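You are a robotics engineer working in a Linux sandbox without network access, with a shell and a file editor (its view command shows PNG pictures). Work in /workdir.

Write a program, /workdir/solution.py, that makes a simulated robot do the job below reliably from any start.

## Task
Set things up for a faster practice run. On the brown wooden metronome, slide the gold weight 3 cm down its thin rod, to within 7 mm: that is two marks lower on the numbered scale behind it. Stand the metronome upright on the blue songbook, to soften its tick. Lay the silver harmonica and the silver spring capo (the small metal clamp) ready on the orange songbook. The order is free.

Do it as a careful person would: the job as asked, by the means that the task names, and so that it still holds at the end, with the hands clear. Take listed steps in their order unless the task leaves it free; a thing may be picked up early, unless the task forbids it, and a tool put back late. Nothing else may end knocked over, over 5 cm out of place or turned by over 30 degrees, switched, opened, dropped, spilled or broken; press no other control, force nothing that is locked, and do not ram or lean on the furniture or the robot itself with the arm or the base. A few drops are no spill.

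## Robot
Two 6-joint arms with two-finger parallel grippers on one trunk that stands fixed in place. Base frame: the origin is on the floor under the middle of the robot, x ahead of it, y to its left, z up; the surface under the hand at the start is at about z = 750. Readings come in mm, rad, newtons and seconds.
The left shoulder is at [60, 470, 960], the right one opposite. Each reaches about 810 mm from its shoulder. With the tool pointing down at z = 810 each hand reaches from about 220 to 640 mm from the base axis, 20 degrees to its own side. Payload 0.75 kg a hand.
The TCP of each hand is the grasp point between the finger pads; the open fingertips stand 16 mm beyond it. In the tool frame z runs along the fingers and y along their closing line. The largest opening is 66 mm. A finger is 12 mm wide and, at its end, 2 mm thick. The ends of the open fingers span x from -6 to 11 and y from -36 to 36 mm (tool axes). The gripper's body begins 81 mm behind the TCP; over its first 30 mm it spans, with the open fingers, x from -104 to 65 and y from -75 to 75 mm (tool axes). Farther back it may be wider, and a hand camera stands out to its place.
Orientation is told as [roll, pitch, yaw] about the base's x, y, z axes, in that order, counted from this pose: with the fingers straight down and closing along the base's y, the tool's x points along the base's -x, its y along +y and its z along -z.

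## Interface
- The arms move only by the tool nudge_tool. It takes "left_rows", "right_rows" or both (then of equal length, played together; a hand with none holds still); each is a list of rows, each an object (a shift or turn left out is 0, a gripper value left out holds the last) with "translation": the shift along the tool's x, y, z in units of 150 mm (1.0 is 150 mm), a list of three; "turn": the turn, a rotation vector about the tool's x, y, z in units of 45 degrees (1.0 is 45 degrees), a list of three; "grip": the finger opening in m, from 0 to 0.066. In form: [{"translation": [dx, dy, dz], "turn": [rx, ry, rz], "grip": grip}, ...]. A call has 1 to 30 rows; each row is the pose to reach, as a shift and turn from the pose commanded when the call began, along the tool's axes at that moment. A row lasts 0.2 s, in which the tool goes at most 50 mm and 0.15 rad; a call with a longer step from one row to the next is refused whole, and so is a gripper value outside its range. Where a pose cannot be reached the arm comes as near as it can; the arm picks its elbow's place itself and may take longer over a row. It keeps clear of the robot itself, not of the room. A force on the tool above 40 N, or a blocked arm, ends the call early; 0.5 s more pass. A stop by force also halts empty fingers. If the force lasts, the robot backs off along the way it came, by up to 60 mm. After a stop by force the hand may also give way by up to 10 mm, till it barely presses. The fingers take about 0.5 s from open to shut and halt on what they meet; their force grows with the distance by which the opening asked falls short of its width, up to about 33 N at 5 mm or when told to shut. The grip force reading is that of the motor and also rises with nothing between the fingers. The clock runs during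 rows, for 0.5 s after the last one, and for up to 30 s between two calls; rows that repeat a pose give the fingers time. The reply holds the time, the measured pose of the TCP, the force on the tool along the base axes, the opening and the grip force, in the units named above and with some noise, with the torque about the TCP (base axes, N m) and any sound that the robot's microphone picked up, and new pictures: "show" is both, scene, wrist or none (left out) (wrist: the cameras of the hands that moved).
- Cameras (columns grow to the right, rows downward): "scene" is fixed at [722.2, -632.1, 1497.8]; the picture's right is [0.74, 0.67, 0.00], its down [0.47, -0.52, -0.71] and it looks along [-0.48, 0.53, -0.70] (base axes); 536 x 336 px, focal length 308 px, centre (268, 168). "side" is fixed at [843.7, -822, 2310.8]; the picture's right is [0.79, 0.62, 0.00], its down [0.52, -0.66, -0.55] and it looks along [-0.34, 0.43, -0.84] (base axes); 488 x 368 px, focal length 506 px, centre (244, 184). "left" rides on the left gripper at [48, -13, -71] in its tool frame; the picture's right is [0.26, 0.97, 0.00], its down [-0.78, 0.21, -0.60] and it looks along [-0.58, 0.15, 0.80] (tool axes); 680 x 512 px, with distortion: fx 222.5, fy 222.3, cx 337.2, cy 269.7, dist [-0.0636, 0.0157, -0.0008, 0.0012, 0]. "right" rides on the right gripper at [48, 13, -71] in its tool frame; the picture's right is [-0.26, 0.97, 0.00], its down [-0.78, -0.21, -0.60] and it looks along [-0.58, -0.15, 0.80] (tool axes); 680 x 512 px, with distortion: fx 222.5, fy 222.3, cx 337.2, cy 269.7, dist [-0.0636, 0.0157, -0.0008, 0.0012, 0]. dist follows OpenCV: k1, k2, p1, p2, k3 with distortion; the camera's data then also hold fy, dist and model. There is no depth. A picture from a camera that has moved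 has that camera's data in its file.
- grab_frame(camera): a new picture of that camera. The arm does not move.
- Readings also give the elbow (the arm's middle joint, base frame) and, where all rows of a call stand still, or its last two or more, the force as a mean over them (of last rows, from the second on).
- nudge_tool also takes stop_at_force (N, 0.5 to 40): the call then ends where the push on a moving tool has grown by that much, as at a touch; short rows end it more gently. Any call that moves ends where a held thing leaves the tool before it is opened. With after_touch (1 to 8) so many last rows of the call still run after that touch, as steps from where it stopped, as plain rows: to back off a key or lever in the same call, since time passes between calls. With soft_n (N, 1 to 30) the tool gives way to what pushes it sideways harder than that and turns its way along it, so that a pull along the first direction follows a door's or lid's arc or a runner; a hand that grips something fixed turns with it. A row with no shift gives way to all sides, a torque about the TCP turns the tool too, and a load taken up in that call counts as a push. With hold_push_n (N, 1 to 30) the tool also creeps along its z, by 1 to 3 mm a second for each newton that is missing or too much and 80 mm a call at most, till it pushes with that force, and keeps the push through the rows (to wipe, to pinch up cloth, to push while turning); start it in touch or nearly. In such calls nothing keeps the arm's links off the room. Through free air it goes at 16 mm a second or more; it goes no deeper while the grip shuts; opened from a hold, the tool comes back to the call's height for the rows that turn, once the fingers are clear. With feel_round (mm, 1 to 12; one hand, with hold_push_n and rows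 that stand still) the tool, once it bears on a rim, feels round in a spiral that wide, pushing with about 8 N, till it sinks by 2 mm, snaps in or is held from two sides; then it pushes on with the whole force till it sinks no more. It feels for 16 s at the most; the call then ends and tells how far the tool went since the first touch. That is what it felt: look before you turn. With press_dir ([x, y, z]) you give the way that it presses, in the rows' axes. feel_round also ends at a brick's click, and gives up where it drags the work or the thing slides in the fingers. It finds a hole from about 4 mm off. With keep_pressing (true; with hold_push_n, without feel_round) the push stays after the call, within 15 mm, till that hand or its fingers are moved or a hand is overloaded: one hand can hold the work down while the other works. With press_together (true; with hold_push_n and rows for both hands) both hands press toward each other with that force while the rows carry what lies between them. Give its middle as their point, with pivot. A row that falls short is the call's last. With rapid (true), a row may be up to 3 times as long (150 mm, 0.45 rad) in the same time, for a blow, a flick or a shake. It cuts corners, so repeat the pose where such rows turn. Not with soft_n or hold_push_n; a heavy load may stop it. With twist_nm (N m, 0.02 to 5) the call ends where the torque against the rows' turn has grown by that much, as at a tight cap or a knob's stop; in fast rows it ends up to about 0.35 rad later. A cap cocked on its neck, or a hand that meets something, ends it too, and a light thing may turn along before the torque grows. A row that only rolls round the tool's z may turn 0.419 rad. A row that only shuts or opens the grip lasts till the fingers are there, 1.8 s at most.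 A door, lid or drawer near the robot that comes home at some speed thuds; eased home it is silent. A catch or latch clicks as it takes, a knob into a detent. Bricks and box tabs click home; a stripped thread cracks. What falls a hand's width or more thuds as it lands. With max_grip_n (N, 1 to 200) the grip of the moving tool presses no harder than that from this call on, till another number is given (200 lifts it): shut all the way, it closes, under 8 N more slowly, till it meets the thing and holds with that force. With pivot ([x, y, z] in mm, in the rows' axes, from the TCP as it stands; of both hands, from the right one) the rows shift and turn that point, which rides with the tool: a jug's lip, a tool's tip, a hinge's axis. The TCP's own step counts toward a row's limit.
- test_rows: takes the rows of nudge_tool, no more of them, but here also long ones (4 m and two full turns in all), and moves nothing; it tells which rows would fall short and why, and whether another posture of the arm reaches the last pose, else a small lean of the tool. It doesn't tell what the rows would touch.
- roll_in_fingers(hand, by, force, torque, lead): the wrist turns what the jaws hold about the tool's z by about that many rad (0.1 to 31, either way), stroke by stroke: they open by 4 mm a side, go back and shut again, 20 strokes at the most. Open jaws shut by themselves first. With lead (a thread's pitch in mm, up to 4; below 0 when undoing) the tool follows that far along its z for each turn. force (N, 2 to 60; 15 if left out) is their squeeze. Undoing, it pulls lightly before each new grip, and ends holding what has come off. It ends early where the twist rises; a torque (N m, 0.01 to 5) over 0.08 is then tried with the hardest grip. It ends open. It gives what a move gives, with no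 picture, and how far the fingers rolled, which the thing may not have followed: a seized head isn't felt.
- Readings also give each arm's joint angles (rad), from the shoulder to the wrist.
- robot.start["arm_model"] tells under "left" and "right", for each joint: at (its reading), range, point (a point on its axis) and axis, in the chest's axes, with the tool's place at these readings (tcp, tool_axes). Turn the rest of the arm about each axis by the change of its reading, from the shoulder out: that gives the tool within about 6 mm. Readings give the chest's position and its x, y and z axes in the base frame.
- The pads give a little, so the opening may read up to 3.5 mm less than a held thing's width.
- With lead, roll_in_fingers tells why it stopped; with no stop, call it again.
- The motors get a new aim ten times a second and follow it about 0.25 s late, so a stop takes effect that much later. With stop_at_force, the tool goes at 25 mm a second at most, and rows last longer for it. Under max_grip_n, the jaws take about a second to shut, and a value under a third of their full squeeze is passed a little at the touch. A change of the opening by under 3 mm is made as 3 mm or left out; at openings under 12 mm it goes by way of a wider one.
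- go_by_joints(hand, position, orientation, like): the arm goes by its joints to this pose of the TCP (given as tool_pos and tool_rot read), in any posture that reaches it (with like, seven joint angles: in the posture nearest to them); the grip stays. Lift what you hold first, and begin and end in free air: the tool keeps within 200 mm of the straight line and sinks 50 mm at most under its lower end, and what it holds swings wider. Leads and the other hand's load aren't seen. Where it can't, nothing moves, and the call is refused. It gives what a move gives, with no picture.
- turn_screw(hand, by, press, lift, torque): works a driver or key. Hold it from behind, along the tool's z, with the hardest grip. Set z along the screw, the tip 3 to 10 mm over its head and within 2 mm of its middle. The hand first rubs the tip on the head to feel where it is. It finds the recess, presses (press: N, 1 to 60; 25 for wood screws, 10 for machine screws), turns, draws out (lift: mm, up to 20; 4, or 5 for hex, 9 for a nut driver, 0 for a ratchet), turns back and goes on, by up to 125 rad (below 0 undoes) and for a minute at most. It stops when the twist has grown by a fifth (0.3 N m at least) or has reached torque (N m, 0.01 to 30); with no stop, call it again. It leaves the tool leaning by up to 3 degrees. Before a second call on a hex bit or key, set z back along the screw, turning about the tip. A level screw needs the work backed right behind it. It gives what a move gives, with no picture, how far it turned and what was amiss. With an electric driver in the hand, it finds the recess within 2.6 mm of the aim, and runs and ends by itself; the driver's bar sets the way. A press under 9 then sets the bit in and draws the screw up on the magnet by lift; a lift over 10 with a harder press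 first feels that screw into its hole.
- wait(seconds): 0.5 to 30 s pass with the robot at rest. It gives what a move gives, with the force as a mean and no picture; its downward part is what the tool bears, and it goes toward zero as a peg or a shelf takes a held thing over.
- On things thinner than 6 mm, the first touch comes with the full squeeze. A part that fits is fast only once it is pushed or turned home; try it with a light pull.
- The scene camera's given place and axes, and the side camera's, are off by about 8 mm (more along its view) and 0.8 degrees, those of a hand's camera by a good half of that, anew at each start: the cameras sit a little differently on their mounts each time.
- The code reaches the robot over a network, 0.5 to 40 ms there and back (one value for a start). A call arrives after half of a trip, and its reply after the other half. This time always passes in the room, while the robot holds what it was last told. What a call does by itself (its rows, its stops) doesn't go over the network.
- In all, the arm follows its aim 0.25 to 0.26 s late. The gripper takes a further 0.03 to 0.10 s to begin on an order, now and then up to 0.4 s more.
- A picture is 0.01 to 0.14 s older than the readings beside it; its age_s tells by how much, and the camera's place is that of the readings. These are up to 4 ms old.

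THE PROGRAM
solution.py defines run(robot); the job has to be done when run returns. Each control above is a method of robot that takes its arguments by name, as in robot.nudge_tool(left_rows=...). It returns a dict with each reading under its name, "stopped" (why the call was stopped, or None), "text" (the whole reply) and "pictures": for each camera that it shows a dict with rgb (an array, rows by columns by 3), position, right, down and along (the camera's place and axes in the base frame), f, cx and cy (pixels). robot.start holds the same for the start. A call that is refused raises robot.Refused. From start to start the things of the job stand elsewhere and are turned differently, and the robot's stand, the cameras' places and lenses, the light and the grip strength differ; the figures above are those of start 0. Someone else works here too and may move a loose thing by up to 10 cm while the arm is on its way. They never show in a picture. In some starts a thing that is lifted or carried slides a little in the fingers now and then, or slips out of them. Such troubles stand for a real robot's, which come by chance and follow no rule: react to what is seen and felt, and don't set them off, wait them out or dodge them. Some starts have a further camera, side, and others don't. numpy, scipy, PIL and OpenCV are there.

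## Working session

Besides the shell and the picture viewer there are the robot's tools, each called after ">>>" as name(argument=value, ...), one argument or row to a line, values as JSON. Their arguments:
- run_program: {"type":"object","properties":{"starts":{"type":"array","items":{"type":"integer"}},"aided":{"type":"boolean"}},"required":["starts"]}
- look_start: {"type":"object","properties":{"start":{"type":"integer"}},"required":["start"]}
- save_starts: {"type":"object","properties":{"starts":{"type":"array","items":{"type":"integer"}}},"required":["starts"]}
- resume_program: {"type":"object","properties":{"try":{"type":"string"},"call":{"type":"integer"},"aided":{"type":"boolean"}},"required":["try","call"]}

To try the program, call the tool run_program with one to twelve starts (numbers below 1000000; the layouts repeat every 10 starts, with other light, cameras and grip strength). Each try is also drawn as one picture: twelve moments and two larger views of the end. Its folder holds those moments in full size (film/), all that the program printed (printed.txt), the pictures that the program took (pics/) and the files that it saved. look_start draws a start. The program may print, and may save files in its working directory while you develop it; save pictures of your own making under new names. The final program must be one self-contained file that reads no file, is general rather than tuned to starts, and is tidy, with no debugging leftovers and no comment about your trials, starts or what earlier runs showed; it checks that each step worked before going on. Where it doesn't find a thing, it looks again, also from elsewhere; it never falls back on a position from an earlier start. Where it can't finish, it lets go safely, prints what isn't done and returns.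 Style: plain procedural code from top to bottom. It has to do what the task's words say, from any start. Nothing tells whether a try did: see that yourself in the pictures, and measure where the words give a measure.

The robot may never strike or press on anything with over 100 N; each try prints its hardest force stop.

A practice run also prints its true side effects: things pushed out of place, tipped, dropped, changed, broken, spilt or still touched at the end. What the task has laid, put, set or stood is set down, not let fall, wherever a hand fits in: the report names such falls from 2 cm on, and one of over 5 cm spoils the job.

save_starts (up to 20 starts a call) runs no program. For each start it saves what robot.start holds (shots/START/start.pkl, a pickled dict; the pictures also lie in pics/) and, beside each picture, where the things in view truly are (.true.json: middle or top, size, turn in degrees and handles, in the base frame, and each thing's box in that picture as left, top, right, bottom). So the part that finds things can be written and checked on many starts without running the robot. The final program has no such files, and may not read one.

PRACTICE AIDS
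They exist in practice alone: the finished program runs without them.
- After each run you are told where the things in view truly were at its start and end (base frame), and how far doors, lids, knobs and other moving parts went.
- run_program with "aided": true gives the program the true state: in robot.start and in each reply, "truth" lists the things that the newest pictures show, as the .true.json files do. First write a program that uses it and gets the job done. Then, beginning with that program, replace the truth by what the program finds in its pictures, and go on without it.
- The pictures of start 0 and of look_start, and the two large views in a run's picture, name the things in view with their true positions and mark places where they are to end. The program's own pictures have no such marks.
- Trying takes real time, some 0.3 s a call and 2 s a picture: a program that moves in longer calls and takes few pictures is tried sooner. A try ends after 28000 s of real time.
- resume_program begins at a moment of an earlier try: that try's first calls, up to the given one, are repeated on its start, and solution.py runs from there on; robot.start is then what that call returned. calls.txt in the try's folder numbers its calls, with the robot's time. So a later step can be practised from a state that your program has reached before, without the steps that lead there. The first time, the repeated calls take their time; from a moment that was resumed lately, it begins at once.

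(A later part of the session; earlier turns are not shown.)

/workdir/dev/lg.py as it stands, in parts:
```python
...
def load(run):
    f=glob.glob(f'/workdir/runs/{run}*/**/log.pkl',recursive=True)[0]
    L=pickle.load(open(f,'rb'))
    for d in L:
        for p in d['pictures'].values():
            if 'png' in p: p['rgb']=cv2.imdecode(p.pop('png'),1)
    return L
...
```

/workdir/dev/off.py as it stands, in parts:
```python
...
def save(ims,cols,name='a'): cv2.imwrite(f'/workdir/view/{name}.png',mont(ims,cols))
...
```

View /workdir/runs/017_start16585/film.png

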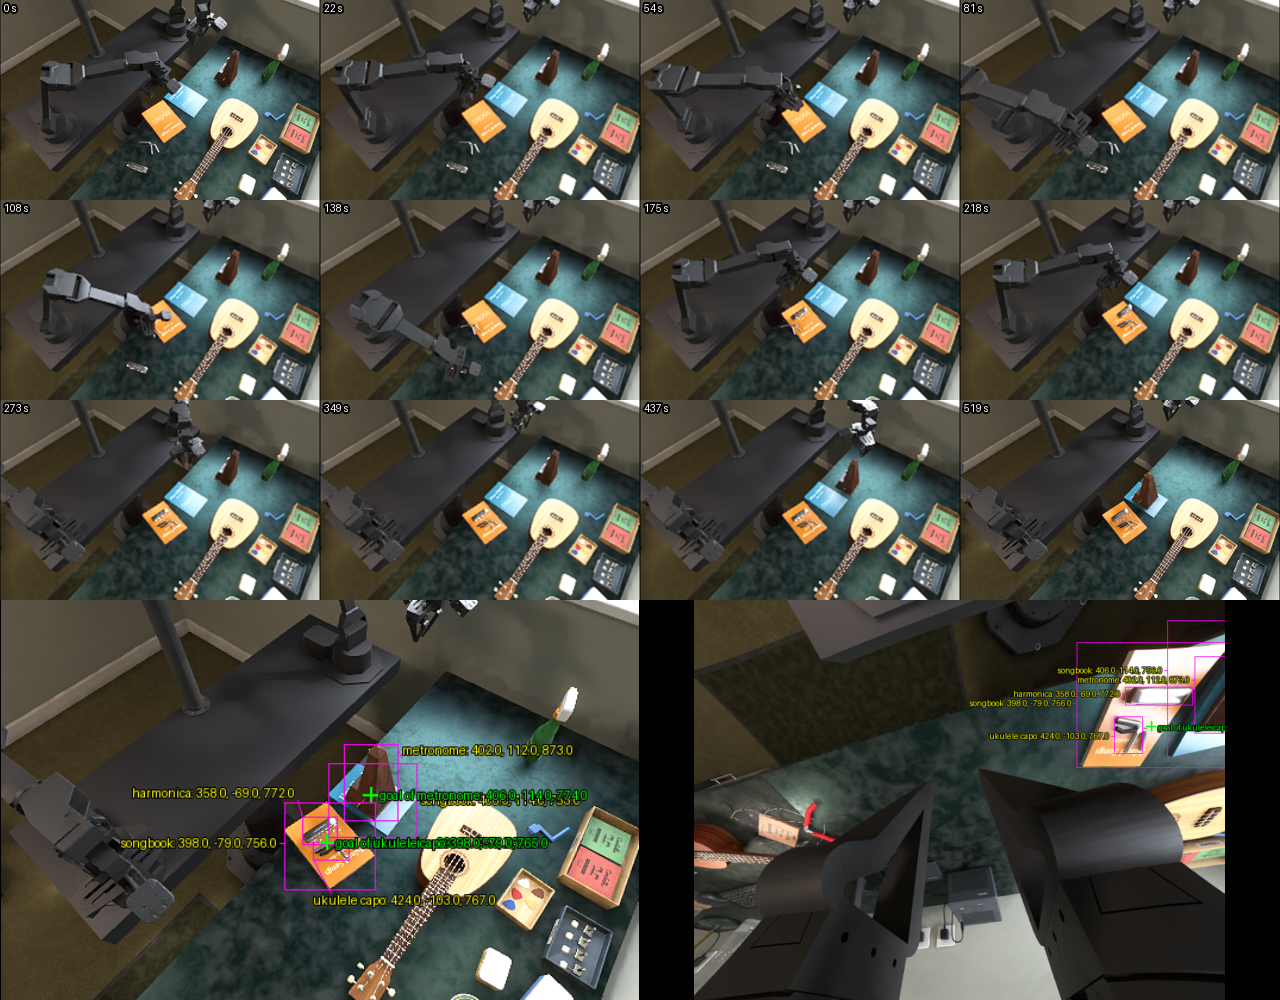

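```bash
cd /workdir; sed -n 420,760p solution.py
```

```text
def trace(view, points, tangents):
    """Pixels of points on lines, and the lines' normals there."""
    pixels = project(view, points)
    along = project(view, points + 0.2 * tangents) - pixels
    return pixels, along[..., ::-1] * [-1, 1] / (np.linalg.norm(along, axis=-1, keepdims=True) + 1e-9)


def outline(view, name, pose):
    """The visible points on a thing's lines: in its own frame, as pixels, and the lines' normals there."""
    shape = SHAPES[name]
    pixels, normals = trace(view, to_base(pose, shape["points"]), shape["tangents"] @ attitude(pose).T)
    shown = (sample(view["free"], pixels) > 0.5) & ~hidden(shape["solids"], shape["points"], to_own(pose, view["eye"]))
    return shape["points"][shown], pixels[shown], normals[shown]


def match_edges(view, pixels, normals, reach):
    """For each pixel, the likeliest edge within reach along its normal, and a weight for it."""
    steps = np.arange(-reach - 1, reach + 1.01, 0.5)
    along = normals[:, ::-1] * [1, -1]
    grid = (pixels[:, None, None] + steps[:, None, None] * normals[:, None, None]
            + np.arange(-2, 3)[:, None] * along[:, None, None])
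    profile = sample(view["image"], grid).mean(2)
    slope = np.linalg.norm(profile[:, 2:] - profile[:, :-2], axis=2)
    before, here, after = slope[:, :-2], slope[:, 1:-1], slope[:, 2:]
    steps = steps[2:-2]
    merit = ((here >= after) & (here > before)) * here / (here + 8) * np.exp(-0.5 * (steps / reach) ** 2)
    best = np.arange(len(pixels)), merit.argmax(1)
    before, here, after = before[best], here[best], after[best]
    shift = steps[best[1]] + 0.25 * np.clip((before - after) / np.minimum(before - 2 * here + after, -1e-6), -1, 1)
    return pixels + shift[:, None] * normals, (merit[best] > 0) * here**2 / (here**2 + 25)


def camera_levers(arm, view):
    """How the camera turns and shifts with each value of its arm's calibration."""
    levers = []
    for change in np.eye(12) * 1e-4:
        eye, axes = camera_pose(arm["hand"], view, arm["cal"] + change)
        spin = axes @ view["axes"].T
        levers.append(np.r_[spin[2, 1], spin[0, 2], spin[1, 0], eye - view["eye"]] * 1e4)
    return np.array(levers).T


def misfit(view, points, normals, found, weight, reach):
    """How far points lie from their edges, robust weights, and how that changes with a point and the camera."""
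    pixels = project(view, points)
    error = ((found - pixels) * normals).sum(1)
    by_point = np.stack([((project(view, points + e) - pixels) * normals).sum(1) * 100 for e in np.eye(3) / 100], 1)
    return (error, weight / (1 + (error / (0.3 * reach)) ** 2) ** 2, by_point,
            np.c_[np.cross(by_point, points - view["eye"]), -by_point])


def finger_equations(arm, view, reach):
    """What the fingers' edges in a view tell about the camera's mount."""
    shape = finger_shape(view["opening"])
    eye, axes = mount(arm["hand"], arm["cal"])
    view = dict(view, eye=eye, axes=axes)
    shown = ~hidden(shape["solids"], shape["points"], eye)
    pixels, normals = trace(view, shape["points"][shown], shape["tangents"][shown])
    error, weight, _, by_camera = misfit(view, shape["points"][shown], normals,
                                         *match_edges(view, pixels, normals, reach), reach)
    return np.arange(6, 12), by_camera, error, weight / 2


def fit(arm, views, name, reaches, calibrating=False):
    """Lay a thing's lines on the edges in the views, by moving the thing and, a little, the cameras.

    With `calibrating` the arm's calibration and the table's height are fitted along with them.
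    """
    things = arm["things"]
    tilt = 0.05 if name == "metronome" and things[name][4:].any() else 0.0
    spread = np.r_[CAL_SPREAD * calibrating, 30, 30, 0.3, tilt, tilt, np.tile(VIEW_SPREAD, len(views))]
    for reach in reaches:
        matches = []
        for v, view in enumerate(views):
            place_camera(arm, view)
            own, pixels, normals = outline(view, name, things[name])
            if len(own) > 5:
                matches.append((v, own, normals, *match_edges(view, pixels, normals, reach)))
        for _ in range(3):
            pose = things[name]
            equations = [finger_equations(arm, view, 2 * reach) for view in views if calibrating and reach < 5]
            for v, own, *match in matches:
                points = to_base(pose, own)
                error, weight, by_point, by_camera = misfit(views[v], points, *match, reach)
                by_cal = by_camera @ (camera_levers(arm, views[v]) if calibrating else np.zeros((6, 12)))
                by_turn = np.cross(points - pose[:3], by_point) @ about_z(pose[3])[:, ::-1]
                rows = np.c_[by_cal, by_point[:, 2], by_point[:, :2], by_turn, by_camera]
                equations.append((np.r_[np.arange(18), 18 + 6 * v + np.arange(6)], rows, error, weight))
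            drift = np.r_[arm["cal"], arm["table"] - TABLE_Z, np.zeros(5), np.ravel([view["slack"] for view in views])]
            normal, pull = np.eye(len(spread)), -drift / np.where(spread > 0, spread, np.inf)
            for columns, rows, error, weight in equations:
                rows = rows * spread[columns]
                normal[np.ix_(columns, columns)] += rows.T @ (rows * weight[:, None])
                pull[columns] += rows.T @ (weight * error)
            step = spread * np.linalg.solve(normal, pull)
            arm["cal"], arm["table"] = arm["cal"] + step[:12], arm["table"] + step[12]
            things[name] = pose + step[[13, 14, 12, 15, 16, 17]]
            for view, change in zip(views, step[18:].reshape(-1, 6)):
                view["slack"] = view["slack"] + change
                place_camera(arm, view)


# ---------------------------------------------------------------- finding things

# Stages of a search: the picture's blur, how many points of a thing are rated, how many poses go on, their spacing.
SEARCH_STAGES = ((4, 50, 3230, 1 / 3), (2, 100, 530, 1 / 6), (1, 200, 80, 1 / 12), (1, 500, 0, 0))


def ramp(value, zero, one):
    return np.clip((value - zero) / (one - zero), 0, 1)


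def colour_map(view, name):
    """For each pixel, from 0 to 1, how well it has the thing's colour."""
    red, green, blue = np.log(view["image"] + 5).transpose(2, 0, 1)
    light = (red + green + blue) / 3
    light = light - np.percentile(light[view["free"] > 0.5], 40)
    warm, yellow = red - green, green - blue
    if name == "blue book":
        return ramp(light, 0.2, 0.6) * ramp(warm, 0, -0.2) * ramp(yellow, 0, -0.1)
    if name == "orange book":
        return ramp(light, 0.3, 0.7) * ramp(warm, 0, 0.1) * ramp(yellow, 0.05, 0.3)
    if name == "metronome":
        return ramp(warm - 0.3 * yellow, 0.03, 0.15) * ramp(light, 1.1, 0.7)
    if name == "weight":
        return ramp(yellow - warm, 0.15, 0.35)
    return ramp(light + 3 * warm, -0.3, 0.4) * ramp(abs(yellow), 0.3, 0.15) * ramp(warm, 0.2, 0.08)


def feature_map(view, name, blur):
    """For each pixel: the doubled direction of the edges near it, its colour from -1 to 1, and whether it is free."""
    gx, gy = (cv2.Sobel(np.sqrt(view["image"] + 5), -1, *order) for order in ((1, 0), (0, 1)))
    power = (gx * gx + gy * gy).sum(2) + 1.3
    layers = np.stack([(gx * gx - gy * gy).sum(2) / power, 2 * (gx * gy).sum(2) / power,
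                       2 * colour_map(view, name) - 1], 2) * view["free"][..., None]
    layers = cv2.GaussianBlur(layers, (0, 0), blur)
    layers[..., :2] *= np.hypot(1, 0.5 * blur)
    return np.dstack([layers, view["free"]]).astype(np.float32)


def rate(view, features, name, poses, count):
    """For each pose of a thing, how well its edges and its colour agree with the view, and how much of it shows."""
    shape = SHAPES[name]
    thin = max(len(shape["points"]) // count, 1)
    parts = shape["points"][::thin], shape["coloured"], shape["plain"]
    own, ends = np.concatenate(parts), np.cumsum([len(part) for part in parts])[:2]
    axes = attitude(poses)
    middle = own.mean(0)
    eyes = np.einsum("ni,nij->nj", view["eye"] - poses[:, :3], axes) - middle
    ways, way = np.unique(np.round(3 * eyes / np.linalg.norm(eyes, axis=1, keepdims=True)), axis=0, return_inverse=True)
    facing = np.array([~hidden(shape["solids"], own, middle + 100 * w) for w in ways])[way.ravel()]
    points = own @ axes.transpose(0, 2, 1) + poses[:, None, :3]
    pixels, normals = trace(view, points[:, :ends[0]], shape["tangents"][::thin] @ axes.transpose(0, 2, 1))
    values = sample(features, np.concatenate([pixels, project(view, points[:, ends[0]:])], 1))
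    on_edge, coloured, plain = np.split(values, ends, 1)
    nx, ny = normals[..., 0], normals[..., 1]
    terms = on_edge[..., 0] * (nx * nx - ny * ny) + on_edge[..., 1] * 2 * nx * ny, coloured[..., 2], -plain[..., 2]
    facing = np.split(facing, ends, 1)
    edge, inside, outside, shown = [(term * seen).sum(1) / (seen.sum(1) + 1e-9)
                                    for term, seen in zip((*terms, on_edge[..., 3]), (*facing, facing[0]))]
    return edge, (inside + outside) / 2, shown


def settle(arm, name, poses):
    """Lay a thing's poses on what is under them: the table, a book, or, aslant, the table and a book's edge."""
    poses[:, 2], poses[:, 4:] = arm["table"], 0
    points, axes, highest = SHAPES[name]["points"], attitude(poses), np.zeros(len(poses))
    foot = points[points[:, 2] < points[:, 2].min() + 1][::3] * [1, 1, 0]
    middle = foot.mean(0)
    for book in [arm["things"][book] for book in BOOKS if book in arm["things"] and name not in BOOKS]:
        over = to_own(book, poses[:, :3] + axes @ middle)[:, :2]
        way = np.einsum("ni,nij->nj", (np.clip(over, -BOOK_HALF, BOOK_HALF) - over) @ attitude(book).T[:2], axes)
        gap = np.linalg.norm(way, axis=1)
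        way /= gap[:, None] + 1e-9
        reach = way @ (foot - middle).T
        slope = (gap < reach.max(1)) * BOOK_HEIGHT / (gap - reach.min(1) + 1e-9)
        height = np.where(gap > 0, -slope * reach.min(1), BOOK_HEIGHT)
        on, highest = height > highest, np.maximum(height, highest)
        poses[on, 2] = arm["table"] + (height - slope * (way @ middle))[on]
        poses[on, 4:] = (slope[:, None] * way[:, :2] * [-1, 1])[on]
    return poses


def prop_up(arm, name, poses):
    """Keep the poses' leans and set their lowest points on the table."""
    poses[:, 2] = arm["table"] - (attitude(poses)[:, 2] @ SHAPES[name]["points"].T).min(1)
    return poses


def narrow_down(arm, view, name, features, poses, steps, lay):
    """The best pose near any of these and its score: the better ones are varied by ever finer steps."""
    around = np.stack(np.meshgrid(*[[-step, 0, step] if step else [0] for step in steps]), -1).reshape(-1, 6)
    for blur, count, keep, spacing in SEARCH_STAGES:
        parts = np.array_split(lay(arm, name, poses), len(poses) // 3000 + 1)
        edge, colour, _ = np.concatenate([rate(view, features[blur], name, part, count) for part in parts], 1)
        score = np.minimum(edge, 1) + 0.7 * colour
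        poses = (poses[np.argsort(-score)[:keep // len(around) + 1], None] + spacing * around).reshape(-1, 6)
    return score.max(), poses[0]


def search(arm, view, name, centre, span):
    """The pose within `span` of the centre at which a thing agrees best with the view."""
    step = np.linalg.norm(view["eye"] - centre[:3]) / 28
    yaw_step = step / np.linalg.norm(SHAPES[name]["points"][:, :2], axis=1).max()
    period = 2 * np.pi if name in ("metronome", "capo") else np.pi
    features = {blur: feature_map(view, name, blur) for blur in (4, 2, 1)}
    steps = np.array([step, step, 0, yaw_step, 0, 0])
    grid = np.mgrid[-span:span:step, -span:span:step, :1, :period:yaw_step, :1, :1].T.reshape(-1, 6)
    grid[:, :2] += centre[:2]
    winners = [narrow_down(arm, view, name, features, sector, steps, settle)
               for sector in np.array_split(grid, 8 if name == "metronome" else 4)]
    score, pose = max(winners, key=lambda winner: winner[0])
    if name == "metronome":
        # With a corner on a book's edge it may have rocked to any side, by 3 degrees or more.
        steps[4:] = 0.06
        grid = np.r_[pose[:4], 0, 0] + np.mgrid[-2:3, -2:3, :1, -1:2, -2:3, -2:3].T.reshape(-1, 6) * steps
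        leaning_score, leaning = narrow_down(arm, view, name, features, grid, steps, prop_up)
        if leaning_score > score + 0.08 and np.hypot(*leaning[4:]) > np.radians(3):
            return leaning
    return pose


def agreement(view, name, pose):
    """How well the visible part of a thing at this pose agrees with a view in edges and colour; how much shows."""
    edge, colour, shown = np.ravel(rate(view, feature_map(view, name, 1), name, pose[None], 500))
    return edge / max(shown, 0.2), colour / max(shown, 0.2), shown


def look(arm):
    nudge(arm, [{}], show="wrist")
    return make_view(arm)


# ---------------------------------------------------------------- looking around

# The least sum of edge and colour agreement at which a thing counts as found.
CONVINCING = {"blue book": 1.2, "orange book": 1.2, "metronome": 1.05, "harmonica": 1.45, "capo": 1.35, "weight": 0.75}
# Places to look from: the shift of the point looked at, outward and to the arm's side, and the hand's heading.
LOOKOUTS = ((0, 0, 0.0), (100, 0, -0.6), (-70, 0, 0.5), (0, 120, -1.4), (0, -120, 1.2))
# Headings and leans from which an arm looks at a book to calibrate itself.
CAL_LOOKS = np.radians([(-20, 10), (-45, 30), (-80, 15), (-100, 35), (-50, 42),
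                        (0, 30), (40, 5), (90, -10), (-140, -5)])


def within_reach(arm, position, axes):
    """The position, moved level toward the shoulder until the arm no longer has to overstretch."""
    inward = (shoulder(arm["hand"]) - position) * [1, 1, 0]
    for _ in range(30):
        if joints_for(arm, position, axes)[2] > JOINT_LOW[2]:
            break
        position = position + 10 * inward / np.linalg.norm(inward)
    return position


def travel(arm, position, axes, **options):
    """Rise above the things and go over there, or as near as the arm reaches. False if it cannot."""
    here, turned = tool_pose(arm)
    above = within_reach(arm, np.r_[here[:2], TRAVEL_Z], upright(turned))
    if here[2] < TRAVEL_Z - 10 and not glide(arm, above, upright(turned), step=28):
        return False
    return swing(arm, within_reach(arm, position, axes), axes, **options)


def park(arm):
    return travel(arm, np.array([300.0, 450.0 * SIDE[arm["hand"]], TRAVEL_Z + 30]), tool_axes(0))


def look_at(arm, target, heading, lean, height=TRAVEL_Z):
    """A view from above with the target just past the fingertips, or None if the arm cannot get there."""
    axes = tool_axes(heading, lean)
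    sight = axes @ [-0.1, 0, 1]
    position = target[:3] - axes @ mount(arm["hand"], arm["cal"])[0]
    position = position + sight * (height - position[2]) / sight[2]
    return look(arm) if travel(arm, position, axes, grip=30, rest=1) else None


def find(arm, name):
    """Look for a thing: where it was last seen, then over this arm's part of the table, from several places."""
    side, tall = SIDE[arm["hand"]], name == "metronome"
    regions = [np.array([420.0, side * y, arm["table"]]) for y in ((100, 330) if name in BOOKS else (330, 100))]
    tries = [(region, 230, lookout) for region in regions for lookout in LOOKOUTS]
    if name in arm["things"]:
        last = arm["things"].pop(name)[:3]
        tries = [(last, 140, lookout) for lookout in LOOKOUTS[:3]] + tries
    for centre, span, (outward, sideways, heading) in tries:
        view = look_at(arm, centre + [outward, side * sideways, 120 * tall], side * heading, 0.1, TRAVEL_Z + 30 * tall)
        if view is None:
            continue
        pose = search(arm, view, name, centre, span)
        edge, colour, shown = agreement(view, name, pose)
        if edge + colour > CONVINCING[name] and shown > 0.8:
            arm["things"][name] = pose
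            fit(arm, [view], name, (3, 2))
            return True
    return False


def track(arm, name):
    """Look at a thing from where the hand is and refine its pose. The view, or None if it is not where it was."""
    view, before = look(arm), arm["things"][name]
    fit(arm, [view], name, (9, 6, 4, 3, 2))
    pose = arm["things"][name]
    if agreement(view, name, pose)[0] > 0.4 and np.linalg.norm(pose[:2] - before[:2]) < 12:
        return view
    arm["things"][name] = before
    return None


def calibrate(arm, book):
    """Learn the arm's joint offsets and its camera's mount from views of a book and of the fingers."""
    for _ in range(3):
        arm.update(cal=np.zeros(12), table=TABLE_Z)
        if not find(arm, book):
            return False
        pose, views = arm["things"][book], []
        for heading, lean in CAL_LOOKS:
            view = look_at(arm, pose, SIDE[arm["hand"]] * heading, lean)
            if view is not None:
                seen = search(arm, view, book, pose, 75)
                seen[3] = pose[3] + wrap(seen[3] - pose[3], np.pi)
                shift = to_base(pose, to_own(seen, view["eye"])) - view["eye"]
                view["slack"] = np.r_[0, 0, pose[3] - seen[3], shift]
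                if agreement(view, book, seen)[0] > 0.4 and abs(view["slack"][2]) < 0.25:
                    views.append(view)
        for reaches in ((8, 8, 6, 6), (6, 4, 4, 3, 2), (3, 2, 2)):
            if len(views) < 7:
                break
            fit(arm, views, book, reaches, calibrating=True)
            strain = [abs(view["slack"] / VIEW_SPREAD).max() for view in views]
            if max(strain) > 5:
                views.pop(np.argmax(strain))
            for view in views:
                view["slack"] = np.zeros(6)
                mask_fingers(arm, view)
        else:
            if max(strain) <= 5 and np.median([agreement(view, book, arm["things"][book])[0] for view in views]) > 0.8:
                return True
    return False
```

```bash
cd /workdir; sed -n 760,1093p solution.py
```

```text
# ---------------------------------------------------------------- the weight

# The scale: how high the weight's middle is over the metronome's foot at the lowest mark, and the marks' pitch.
LOWEST_MARK, MARK_PITCH = 97.5, 15.0
# Where the rod is, and where the fingertips go beside it, along the metronome's own y.
ROD_Y, PINCH_Y = -29.0, -27.5
# Ways to look at the scale from above: the heading, counted from straight at it, and the lean.
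SCALE_LOOKS = np.radians([(0, 15), (-30, 15), (30, 15), (0, 3), (-30, 3), (30, 3), (-55, 5), (55, 5), (-70, -5)])
PINCH_LEANS = np.radians([55, 45, 65])
PINCH_OPENING, WEIGHT_WIDTH = 34.0, 17.0


def mark_of(weight):
    """The height of the mark nearest to the weight."""
    return weight[2] - wrap(weight[2] - LOWEST_MARK, MARK_PITCH)


def pinch_pose(pose, lean, height, back=0.0, aside=0.0):
    """The pose of the TCP with the fingertips beside the metronome's rod at this height, or `back` from there."""
    axes = tool_axes(pose[3] + np.pi / 2, lean)
    return to_base(pose, [aside, PINCH_Y - back, height]) - axes @ FINGERTIP, axes


def pinch_ease(arm, pose, lean):
    """How far the joints stay from their limits on the way to the weight of a metronome at this pose."""
    return margin([joints_for(arm, *pinch_pose(pose, lean, height, back))
                   for height, back in ((270, 60), (185, 40), (145, 0), (105, 0))])


def find_weight(arm):
    """Look at the metronome's front. The middle of the weight in the metronome's frame, or None."""
    view = track(arm, "metronome")
    if view is None:
        return None
    pose = arm["things"]["metronome"]
    own = np.mgrid[-6:6.1:0.5, ROD_Y:ROD_Y + 1, 85:175:0.5].reshape(3, -1).T
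    poses = np.c_[to_base(pose, own), np.tile(pose[3:], (len(own), 1))]
    edge, colour, _ = rate(view, feature_map(view, "weight", 1), "weight", poses, 100)
    best = np.argmax(edge + 0.7 * colour)
    return own[best] if edge[best] + colour[best] > CONVINCING["weight"] else None


def scale_pose(arm, aside, lean):
    """The pose of the TCP, above the things, from which the camera sees the scale between the open fingers."""
    pose = arm["things"]["metronome"]
    axes = tool_axes(pose[3] + np.pi / 2 + aside, lean)
    sight = axes @ mount(arm["hand"], arm["cal"])[0]
    target = to_base(pose, [0, ROD_Y, 135])
    return target + sight * (TRAVEL_Z - target[2]) / sight[2], axes


def read_mark(arm):
    """The mark at which the weight stands, looked for from one side after another, or None."""
    seen = find(arm, "metronome")
    for aside, lean in SCALE_LOOKS:
        if seen and margin(joints_for(arm, *scale_pose(arm, aside, lean))) > 0.03:
            weight = find_weight(arm) if travel(arm, *scale_pose(arm, aside, lean), grip=66, rest=1) else None
            if weight is not None:
                return mark_of(weight)
            seen = find(arm, "metronome")
    return None


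def pinch(arm, lean, weight):
    """Bring the fingers to both sides of the weight, looking at it on the way, and shut them gently on it."""
    seen = weight
    for above, back in ((27, 12), (17, 0), (-1, 0)):
        pose = pinch_pose(arm["things"]["metronome"], lean, weight[2] + above, back, seen[0])
        seen = find_weight(arm) if glide(arm, *pose, step=8, within=1.2, rest=1) else None
        if seen is None or abs(seen[2] - weight[2]) > 4:
            return False
    return abs(set_grip(arm, 0, max_grip_n=12) - WEIGHT_WIDTH) < 4


def slide_weight(arm, mark):
    """Slide the weight to two marks under the given one or, if that is None, under the one at which it is found.

    Returns that mark and whether the weight was last seen two marks under it.
    """
    things, there = arm["things"], False
    lean = max(PINCH_LEANS, key=lambda lean: min(pinch_ease(arm, things["metronome"], lean), 0.2))
    if pinch_ease(arm, things["metronome"], lean) < 0:
        return mark, False
    if not travel(arm, *pinch_pose(things["metronome"], lean, 270, 60), grip=PINCH_OPENING):
        return mark, False
    for _ in range(4):
        facing = glide(arm, *pinch_pose(things["metronome"], lean, 185, 40), step=8, rest=1)
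        weight = find_weight(arm) if facing else None
        if weight is None:
            break
        mark = mark_of(weight) if mark is None else mark
        way = mark - 2 * MARK_PITCH - weight[2]
        there = abs(way) < 3
        if there:
            break
        if pinch(arm, lean, weight):
            glide(arm, tool_pose(arm)[0] + way * UP, step=3, within=2, rest=1)
        set_grip(arm, PINCH_OPENING)
        position, axes = tool_pose(arm)
        glide(arm, position - 35 * axes[:, 2], step=8)
    glide(arm, *pinch_pose(things["metronome"], lean, 270, 60))
    return mark, there


# ---------------------------------------------------------------- carrying

# Ways to take a thing, in its own frame: where the fingertips go, the hand's heading, the thing's width there,
# and how little that way is liked.
GRIPS = {"harmonica": [((0, 0, 4), 0, 27, 0), ((22, 0, 4), 0, 27, 1), ((-22, 0, 4), 0, 27, 1), ((0, 0, 12), 0, 27, 3)],
         "capo": [((-22, 2.5, 0.5), 0, 26, 0), ((7, -33, 0.5), 1.75, 8, 3)],
         "metronome": [((0, -1, 165), np.pi / 2, 48, 0)]}
GRIP_LEANS = np.radians([0, 12, -12, 24, -24, 34, -34])
# How much wider than the thing the fingers open.
GRIP_ROOM = 18.0
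# Things are carried this low over the table so that they take no harm if they slip out.
CARRY_HEIGHT = 32.0
# How much narrower the metronome gets per mm of its height.
TAPER = 0.39
HAND_BODY = block((-260, -115, 105, -90, 90), (-70, -115, 105, -90, 90))


def grips_for(name):
    """All grips on a thing: the TCP's pose in the thing's frame, the widths shut and open, how little it is liked."""
    grips = []
    for point, heading, width, cost in GRIPS[name]:
        for flip in (0, np.pi):
            for lean in GRIP_LEANS:
                axes = tool_axes(heading + flip, lean)
                grips.append({"position": point + 5 * abs(np.sin(lean)) * UP - axes @ FINGERTIP, "axes": axes,
                              "width": width, "open": width + GRIP_ROOM, "cost": cost + 2 * abs(lean)})
    return grips


def grip_pose(pose, grip, above=0.0):
    return to_base(pose, grip["position"]) + above * UP, attitude(pose) @ grip["axes"]


def points_of_others(arm, name, among=SHAPES):
    things = arm["things"]
    return np.concatenate([np.zeros((0, 3))] + [to_base(things[other], SHAPES[other]["points"])
                                                for other in things if other != name and other in among])


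def hand_clear(others, grip, position, axes):
    """Whether the hand can come down to this pose and shut without meeting any of the other points."""
    blocks = finger_blocks(grip["open"], 2) + finger_blocks(grip["width"] + 6, 2) + [HAND_BODY]
    others = (others - position - 4 * UP) @ axes
    return not hidden([planes(corners) for corners in blocks], others, -9999 * UP @ axes).any()


def gap_to_others(arm, name, pose):
    """How near a thing at this pose comes to the other things that are to be carried, seen from above."""
    own, others = to_base(pose, SHAPES[name]["points"])[::2, :2], points_of_others(arm, name, GRIPS)[::2, :2]
    return np.linalg.norm(own[:, None] - others, axis=2).min(initial=99)


def well_placed(arm, name, pose, book, spare=0.0):
    """Whether a thing lies wholly on the book, apart from the others, and the metronome with its weight in reach."""
    foot = to_own(arm["things"][book], to_base(pose, SHAPES[name]["points"]))
    if (abs(foot[:, :2]) > BOOK_HALF - spare).any() or gap_to_others(arm, name, pose) < 3 + spare:
        return False
    return name != "metronome" or max(pinch_ease(arm, pose, lean) for lean in PINCH_LEANS) > spare / 100


def places(arm, name, book):
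    """Poses on the book at which a thing would be well placed, each with how little it is liked."""
    points, under, options = SHAPES[name]["points"], arm["things"][book], []
    middle = (points.min(0) + points.max(0)) / 2 * [1, 1, 0]
    tall = name == "metronome"
    for along in (0,) if tall else (-40, 40, -58, 58, -80, 80):
        for yaw in np.radians([0, 90, 180, 270]):
            for skew in (0, -0.15, 0.15) if tall else (0,):
                pose = np.r_[to_base(under, [0, along, BOOK_HEIGHT]), under[3] + yaw + skew, 0, 0]
                pose[:3] = to_base(pose, -middle)
                if not well_placed(arm, name, pose, book, 7):
                    continue
                if tall:
                    cost = abs(skew) + 4 * max(0.3 - max(pinch_ease(arm, pose, lean) for lean in PINCH_LEANS), 0)
                else:
                    cost = abs(along) / 40 + 2 * abs(np.sin(yaw)) + max(25 - gap_to_others(arm, name, pose), 0) / 10
                options.append((pose, cost))
    return options


def carry_path(arm, start, goal, step):
    """Joint angles for carrying from one pose to another, turning the way that the wrist can, or None."""
    (p0, r0), (p1, r1) = start, goal
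    spin = turn_vector(r1 @ r0.T)
    bend = (p0 + p1) / 2 - [abs(p1[0] - p0[0]) / 4, 0, 0]
    for spin in (spin, spin * (1 - 2 * np.pi / (np.linalg.norm(spin) + 1e-9))):
        midway = bend, turn(spin / 2) @ r0
        path = np.concatenate([straight_path(arm, *leg, step, spin / 2) for leg in ((start, midway), (midway, goal))])
        if margin(np.r_[[joints_for(arm, *start)], path]) > -0.02:
            return path
    return None


def carry_pose(arm, pose, grip):
    """The pose of the TCP that holds a thing level at the carrying height over this pose."""
    return grip_pose(np.r_[pose[:2], arm["table"] + CARRY_HEIGHT, pose[3], 0, 0], grip)


def plan_carry(arm, name, book, grips):
    """Of these grips and the free places on the book, the pair that suits the arm best, or None."""
    pose, others, plans = arm["things"][name], points_of_others(arm, name), []
    goals = places(arm, name, book)
    for grip in [grip for grip in grips if hand_clear(others, grip, *grip_pose(pose, grip))]:
        for goal, cost in goals:
            ends = [joints_for(arm, *grip_pose(end, grip, above)) for end in (pose, goal) for above in (0, 70)]
            ease = min(margin(joints) for joints in ends)
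            if ease > 0:
                cost += grip["cost"] + 4 * max(0.2 - ease, 0) + 0.1 * abs(ends[0] - ends[2]).max()
                plans.append((cost, grip, goal))
    for _, grip, goal in sorted(plans, key=lambda plan: plan[0]):
        path = carry_path(arm, carry_pose(arm, pose, grip), carry_pose(arm, goal, grip), 40)
        if path is not None and hand_clear(others, grip, *grip_pose(goal, grip)) and all(
                hand_clear(others, grip, *forward(arm["hand"], joints + arm["cal"][:6])) for joints in path):
            return grip, goal
    return None


def holding(arm, grip):
    squeezing = arm["reply"][arm["hand"] + "_gripper_force"] > 8
    return squeezing and 0.65 * grip["width"] < opening(arm) < grip["width"] + 6


def take(arm, name, grip):
    """Come down on a thing, looking at it all the way, and shut the fingers on it."""
    things = arm["things"]
    position, axes = grip_pose(things[name], grip)
    if not travel(arm, np.r_[position[:2], TRAVEL_Z], upright(axes), grip=grip["open"]):
        return False
    for above, step, within in ((80, 20, None), (58 if name == "metronome" else 28, 8, 2.5), (6, 8, 1.5)):
        position, axes = grip_pose(things[name], grip, above)
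        if not (glide(arm, position, axes, step=step, within=within, rest=1) and track(arm, name)):
            return False
    position, axes = grip_pose(things[name], grip)
    if np.linalg.norm((position - tool_pose(arm)[0])[:2]) > 7:
        return False
    glide(arm, position, axes, step=2, rest=1, touch=True)
    set_grip(arm, 0, max_grip_n=200)
    return holding(arm, grip)


def move_held(arm, name, grip, goal):
    """Lift what the fingers hold, carry it low and set it down: at the goal, or where the way is barred."""
    first_width = opening(arm)

    def sunk():
        """How far the metronome has slid down in the fingers, which then shut further on its taper."""
        return max(first_width - opening(arm), 0) / TAPER * (name == "metronome")

    position, axes = carry_pose(arm, goal, grip)
    going = glide(arm, *carry_pose(arm, arm["things"][name], grip), step=6, within=3)
    for _ in range(30):
        if not holding(arm, grip):
            return
        here = tool_pose(arm)
        path = carry_path(arm, (np.r_[here[0][:2], position[2] + sunk()], here[1]), (position + sunk() * UP, axes), 12)
        going = going and path is not None and play(arm, path[:6])
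        if not going or len(path) <= 6:
            break
    if holding(arm, grip):
        position, axes = grip_pose(goal, grip, sunk())
        if not going:
            position[:2], axes = tool_pose(arm)[0][:2], tool_pose(arm)[1]
        glide(arm, position + 9 * UP, axes, step=4, rest=1)
        glide(arm, position - 2 * UP, axes, step=3, rest=1, touch=True)


def carry(arm, name, book, grips):
    """Try once to move a thing onto the book, ending with the fingers clear. False if there is no way to."""
    plan = plan_carry(arm, name, book, grips)
    if plan is None:
        return False
    grip, goal = plan
    grip["cost"] += 0.5  # another attempt will rather take another grip
    if take(arm, name, grip):
        move_held(arm, name, grip, goal)
        arm["things"][name][:2] = tool_pose(arm)[0][:2]
    set_grip(arm, grip["open"])
    glide(arm, tool_pose(arm)[0] + 65 * UP, step=12)
    return True


def bring(arm, names, book):
    """Carry things onto a book until all are seen to be well placed there. Returns those that are not."""
    grips = {name: grips_for(name) for name in names}
    for attempts_left in range(10, -1, -1):
        if not find(arm, book):
            return list(names)
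        seen = [name for name in names if find(arm, name)]
        placed = [name for name in seen if well_placed(arm, name, arm["things"][name], book)]
        astray = sorted(set(seen) - set(placed), reverse=attempts_left % 2)  # they take turns to go first
        if not (attempts_left and any(carry(arm, name, book, grips[name]) for name in astray)):
            return [name for name in names if name not in placed]


# ---------------------------------------------------------------- the job

def run(robot):
    things = {}
    left, right = new_arm(robot, "left", things), new_arm(robot, "right", things)
    small, tall = ["capo", "harmonica"], ["metronome"]
    off_orange, off_blue, slid = small, tall, False

    park(left)
    right_ready = calibrate(right, "orange book")
    if right_ready:
        bring(right, small, "orange book")
    park(right)

    if calibrate(left, "blue book"):
        mark = read_mark(left)  # before carrying, for a jolt can shift the weight
        for _ in range(3):
            bring(left, tall, "blue book")
            if "metronome" not in things:
                break
            mark, slid = slide_weight(left, mark)
            if slid and well_placed(left, "metronome", things["metronome"], "blue book"):
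                break
        off_blue = bring(left, tall, "blue book")
    park(left)

    if right_ready:
        off_orange = bring(right, small, "orange book")
        park(right)

    undone = [f"the {name} is not seen on the orange songbook" for name in off_orange]
    undone += [f"the {name} is not seen on the blue songbook" for name in off_blue]
    undone += [] if slid else ["the weight is not seen two marks lower"]
    print("Not done: " + "; ".join(undone) + "." if undone else "Done.")
```

```bash
cd /workdir/runs; ls 017_start16585/pics | head -8; cat 017_start16585/pics/$(ls 017_start16585/pics | grep json | sed -n 6p) | head -c 900; echo; cat > /tmp/seq.py <<'EOF'
import sys, glob, json, os
import numpy as np
for d in sys.argv[1:]:
    print('==', d)
    out=[]
    for f in sorted(glob.glob(d+'/pics/*.json')):
        if 'true' in f: continue
        j=json.load(open(f)); n=os.path.basename(f)[:-5]
        p=j.get('position')
        if p is None: continue
        out.append(f"{n[:5]}({p[0]:.0f},{p[1]:.0f},{p[2]:.0f})")
    print(' '.join(out))
EOF
python3 /tmp/seq.py 017_start16585 017_start19818 017_start20929 017_start12141
```

```text
000_left.json
000_left.png
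000_right.json
000_right.png
000_scene.json
000_scene.png
000_side.json
000_side.png
{"position": [438.4, -161.7, 1103.6], "right": [-0.3364, 0.9411, 0.0337], "down": [0.6946, 0.2238, 0.6836], "along": [0.6359, 0.2534, -0.7291], "f": 222.5, "cx": 337.2, "cy": 269.7, "fy": 222.3, "dist": [-0.0636, 0.0157, -0.0008, 0.0012, 0], "model": "radial", "age_s": 0.073}
== 017_start16585
000_l(298,224,1156) 000_r(299,-62,1068) 000_s(646,-408,1673) 000_s(886,-776,2281) 004_r(352,-101,1094) 007_r(438,-162,1104) 011_r(290,-68,1092) 014_r(304,-130,1091) 016_r(231,-258,1072) 019_r(371,-223,1089) 021_r(443,-360,1058) 024_r(179,-350,1056) 026_r(165,-96,1070) 029_r(344,-52,1096) 032_r(395,-123,1104) 036_r(396,-98,1107) 041_r(326,-80,1093) 044_r(347,-338,1097) 046_r(347,-338,1099) 050_r(368,-250,917) 053_r(366,-254,864) 057_r(369,-256,843) 071_r(324,-82,1103) 074_r(281,-130,1094) 076_r(383,-353,1094) 080_r(406,-354,920) 082_r(404,-356,868) 088_r(404,-356,846) 106_r(325,-80,1098) 108_r(304,-150,1095) 110_r(286,-67,1100) 114_r(324,-196,931) 117_r(322,-198,873) 121_r(322,-195,852) 135_r(326,-80,1098) 137_r(343,-95,1100) 139_r(290,-70,1092) 143_r(389,3,929) 146_r(384,5,874) 148_r(383,5,853) 161_r(332,-83,1096) 163_r(352,-82,1104) 166_r(298,-72,1087) 169_l(353,101,1092) 172_l(306,141,1086) 174_l(232,272,1072) 176_l(373,234,1090) 178_l(442,372,1060) 181_l(181,362,1053) 183_l(168,111,1070) 185_l(343,66,1096) 187_l(398,134,1108) 191_l(400,111,1106) 195_l(365,322,1132) 197_l(474,349,1134) 200_l(235,356,1094) 202_l(344,116,1104) 204_l(460,408,1128) 207_l(462,395,1084) 209_l(464,395,1066) 215_l(464,395,1011) 224_l(344,118,1107) 227_l(434,351,1130) 230_l(430,356,1074) 233_l(428,355,1056) 235_l(429,356,1002) 248_l(342,119,1111) 250_l(395,262,1131) 255_l(495,300,1081) 257_l(496,300,1059) 259_l(497,302,1009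) 275_l(343,117,1102) 277_l(356,120,1142) 281_l(247,111,963) 284_l(344,117,1105) 286_l(361,115,1135) 289_r(332,-83,1094) 291_r(356,-79,1093) 294_r(298,-73,1088)
== 017_start19818
000_l(314,292,1164) 000_r(306,-18,1068) 000_s(447,796,1353) 000_s(-137,342,1644) 004_r(353,-101,1090) 007_r(438,-160,1103) 010_r(290,-66,1093) 013_r(266,-120,1093) 015_r(195,-250,1073) 018_r(336,-213,1091) 020_r(408,-349,1061) 023_r(141,-342,1055) 025_r(126,-84,1071) 028_r(306,-44,1099) 031_r(360,-114,1106) 035_r(361,-88,1104) 040_r(279,-92,1096) 043_r(354,-324,1097) 045_r(354,-325,1097) 049_r(342,-231,923) 053_r(341,-231,864) 059_r(341,-232,844) 075_r(278,-92,1100) 077_r(259,-82,1098) 080_r(375,-241,1098) 084_r(446,-292,921) 086_r(446,-294,869) 092_r(446,-293,846) 102_r(278,-91,1104) 104_r(259,-95,1091) 106_r(370,-240,1097) 110_r(427,-205,920) 113_r(426,-203,868) 116_r(427,-204,847) 126_r(279,-91,1105) 128_r(257,-95,1091) 131_r(370,-242,1097) 135_r(445,-277,929) 140_r(446,-276,876) 144_r(448,-274,856) 155_r(279,-92,1101) 157_r(258,-95,1088) 159_r(369,-237,1096) 163_r(398,-201,911) 165_r(397,-203,857) 170_r(396,-203,835) 185_r(278,-94,1101) 187_r(257,-100,1101) 189_r(320,-95,1105) 193_l(352,102,1091) 195_l(441,157,1096) 197_l(291,63,1093) 200_l(255,157,1095) 202_l(185,288,1073) 204_l(324,250,1092) 207_l(394,386,1060) 209_l(134,377,1054) 211_l(118,122,1069) 213_l(297,80,1098) 216_l(348,148,1106) 219_l(350,124,1107) 223_l(366,337,1128) 225_l(105,334,1088) 227_l(288,121,1099) 229_l(310,373,1128) 233_l(310,359,1084) 235_l(310,361,1063) 240_l(312,360,1010) 256_l(288,119,1100) 258_l(306,121,1133) 262_l(200,76,964) 264_l(229,82,944) 269_l(239,86,934) 271_l(239,87,916) 278_l(199,82,960) 281_l(286,120,1106) 283_l(308,119,1130) 286_r(281,-92,1100) 288_r(259,-94,1090) 291_r(323,-93,1100)
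== 017_start20929
000_l(252,173,1152) 000_r(296,-69,1111) 000_s(605,688,1924) 000_s(356,-980,2244) 003_r(350,-101,1090) 006_r(438,-161,1102) 008_r(380,-172,1088) 011_r(306,-301,1072) 014_r(447,-265,1092) 016_r(517,-404,1060) 019_r(257,-393,1052) 022_r(239,-138,1068) 024_r(420,-96,1095) 027_r(470,-163,1099) 031_r(466,-148,1109) 036_r(394,-144,1095) 039_r(349,-334,1099) 041_r(350,-335,1099) 045_r(347,-307,919) 048_r(348,-307,864) 051_r(349,-308,843) 071_r(392,-146,1097) 074_r(387,-166,1098) 076_r(326,-335,1099) 080_r(412,-284,920) 083_r(409,-284,868) 087_r(409,-283,847) 100_r(393,-142,1102) 102_r(408,-163,1091) 105_r(336,-256,1094) 109_r(425,-316,921) 111_r(426,-315,866) 113_r(425,-314,844) 125_r(393,-140,1099) 127_r(408,-163,1085) 130_r(338,-253,1094) 134_r(364,-223,930) 136_r(364,-222,875) 141_r(363,-222,854) 157_r(396,-139,1089) 160_r(406,-167,1096) 162_r(395,-101,1103) 165_l(351,99,1094) 168_l(382,95,1090) 170_l(309,225,1066) 172_l(448,190,1088) 175_l(518,326,1056) 177_l(256,318,1057) 179_l(238,62,1073) 182_l(391,48,1096) 184_l(471,89,1104) 187_l(432,110,1109) 191_l(374,326,1128) 194_l(105,349,1091) 196_l(394,72,1099) 198_l(349,323,1124) 202_l(331,328,1072) 204_l(331,328,1050) 208_l(333,327,1000) 224_l(393,71,1087) 227_l(390,92,1116) 232_l(402,222,966) 235_l(409,195,947) 237_l(413,183,938) 239_l(412,184,918) 246_l(401,222,963) 250_l(392,73,1098) 252_l(392,92,1116) 256_r(392,-139,1099) 258_r(408,-162,1086) 261_r(397,-100,1096)
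== 017_start12141
000_l(332,161,1070) 000_r(271,-140,1141) 000_s(663,-691,1397) 000_s(954,-1249,1804) 005_r(350,-102,1096) 008_r(310,-185,1088) 010_r(236,-314,1071) 013_r(376,-278,1088) 016_r(445,-415,1061) 018_r(180,-405,1054) 021_r(170,-152,1070) 024_r(348,-109,1096) 027_r(399,-178,1105) 031_r(400,-153,1108) 035_r(332,-161,1098) 038_r(347,-330,1100) 040_r(347,-330,1100) 045_r(378,-419,917) 048_r(377,-416,866) 051_r(377,-418,842) 070_r(331,-162,1104) 073_r(313,-143,1100) 075_r(400,-335,1101) 079_r(501,-295,923) 081_r(503,-299,871) 084_r(500,-298,850) 100_r(332,-159,1102) 103_r(313,-168,1098) 105_r(371,-164,1100) 109_l(346,102,1099) 111_l(384,144,1086) 114_l(311,274,1071) 116_l(449,238,1092) 119_l(521,375,1059) 121_l(260,367,1053) 124_l(245,111,1070) 126_l(424,70,1096) 128_l(476,138,1102) 132_l(454,136,1106) 136_l(372,349,1123) 138_l(131,158,1083) 141_l(385,76,1092) 143_l(340,251,1121) 148_l(413,260,1092) 153_l(412,260,1072) 155_l(412,260,1020) 172_l(386,76,1092) 174_l(383,86,1111) 178_l(289,59,974) 181_l(317,57,948) 184_l(329,58,938) 189_l(328,58,922) 197_l(288,58,966) 200_l(385,78,1102) 203_l(389,94,1111) 206_r(330,-164,1100) 208_r(316,-164,1090) 211_r(375,-156,1101)
```

```bash
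cd /workdir/runs/017_start16585/pics; python3 - <<'EOF'
from PIL import Image, ImageDraw
names=['200_left','204_left','227_left','250_left','277_left','281_left']
W=Image.new('RGB',(3*680,2*512))
for i,n in enumerate(names):
    im=Image.open(n+'.png').convert('RGB'); ImageDraw.Draw(im).text((5,5),n,fill='yellow'); W.paste(im,((i%3)*680,(i//3)*512))
W.save('/tmp/m16585.png')
EOF
sed -n 200,252p ../calls.txt | tr '\n' ';'; ls ../film
```

```text
200 411.4 s nudge_tool;201 412.4 s nudge_tool;202 414.1 s nudge_tool;203 415.9 s nudge_tool;204 417.2 s nudge_tool;205 418.8 s nudge_tool;206 420.1 s nudge_tool;207 421.8 s nudge_tool;208 423.6 s nudge_tool;209 424.3 s nudge_tool;210 427.4 s nudge_tool;211 428.2 s nudge_tool;212 437.4 s nudge_tool;213 439.5 s nudge_tool;214 440.4 s nudge_tool;215 441.1 s nudge_tool;216 442.6 s nudge_tool;217 443.3 s nudge_tool;218 445.6 s nudge_tool;219 446.3 s nudge_tool;220 447.9 s nudge_tool;221 449.7 s nudge_tool;222 451.9 s nudge_tool;223 452.8 s nudge_tool;224 453.5 s nudge_tool;225 455.2 s nudge_tool;226 456.9 s nudge_tool;227 458.2 s nudge_tool;228 459.5 s nudge_tool;229 461.0 s nudge_tool;230 462.3 s nudge_tool;231 464.0 s nudge_tool;232 468.6 s nudge_tool;233 471.1 s nudge_tool;234 471.8 s nudge_tool;235 474.6 s nudge_tool;236 475.3 s nudge_tool;237 482.8 s nudge_tool;238 485.7 s nudge_tool;239 486.4 s nudge_tool;240 488.4 s nudge_tool;241 491.1 s nudge_tool;242 491.8 s nudge_tool;243 494.5 s nudge_tool;244 495.2 s nudge_tool;245 502.9 s nudge_tool;246 506.4 s nudge_tool;247 507.1 s nudge_tool;248 509.6 s nudge_tool;249 510.3 s nudge_tool;250 513.4 s nudge_tool;251 514.1 s nudge_tool;252 519.4 s nudge_tool;00_0s.png
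01_22s.png
02_54s.png
03_81s.png
04_108s.png
05_138s.png
06_175s.png
07_218s.png
08_273s.png
09_349s.png
10_437s.png
11_519s.png
```

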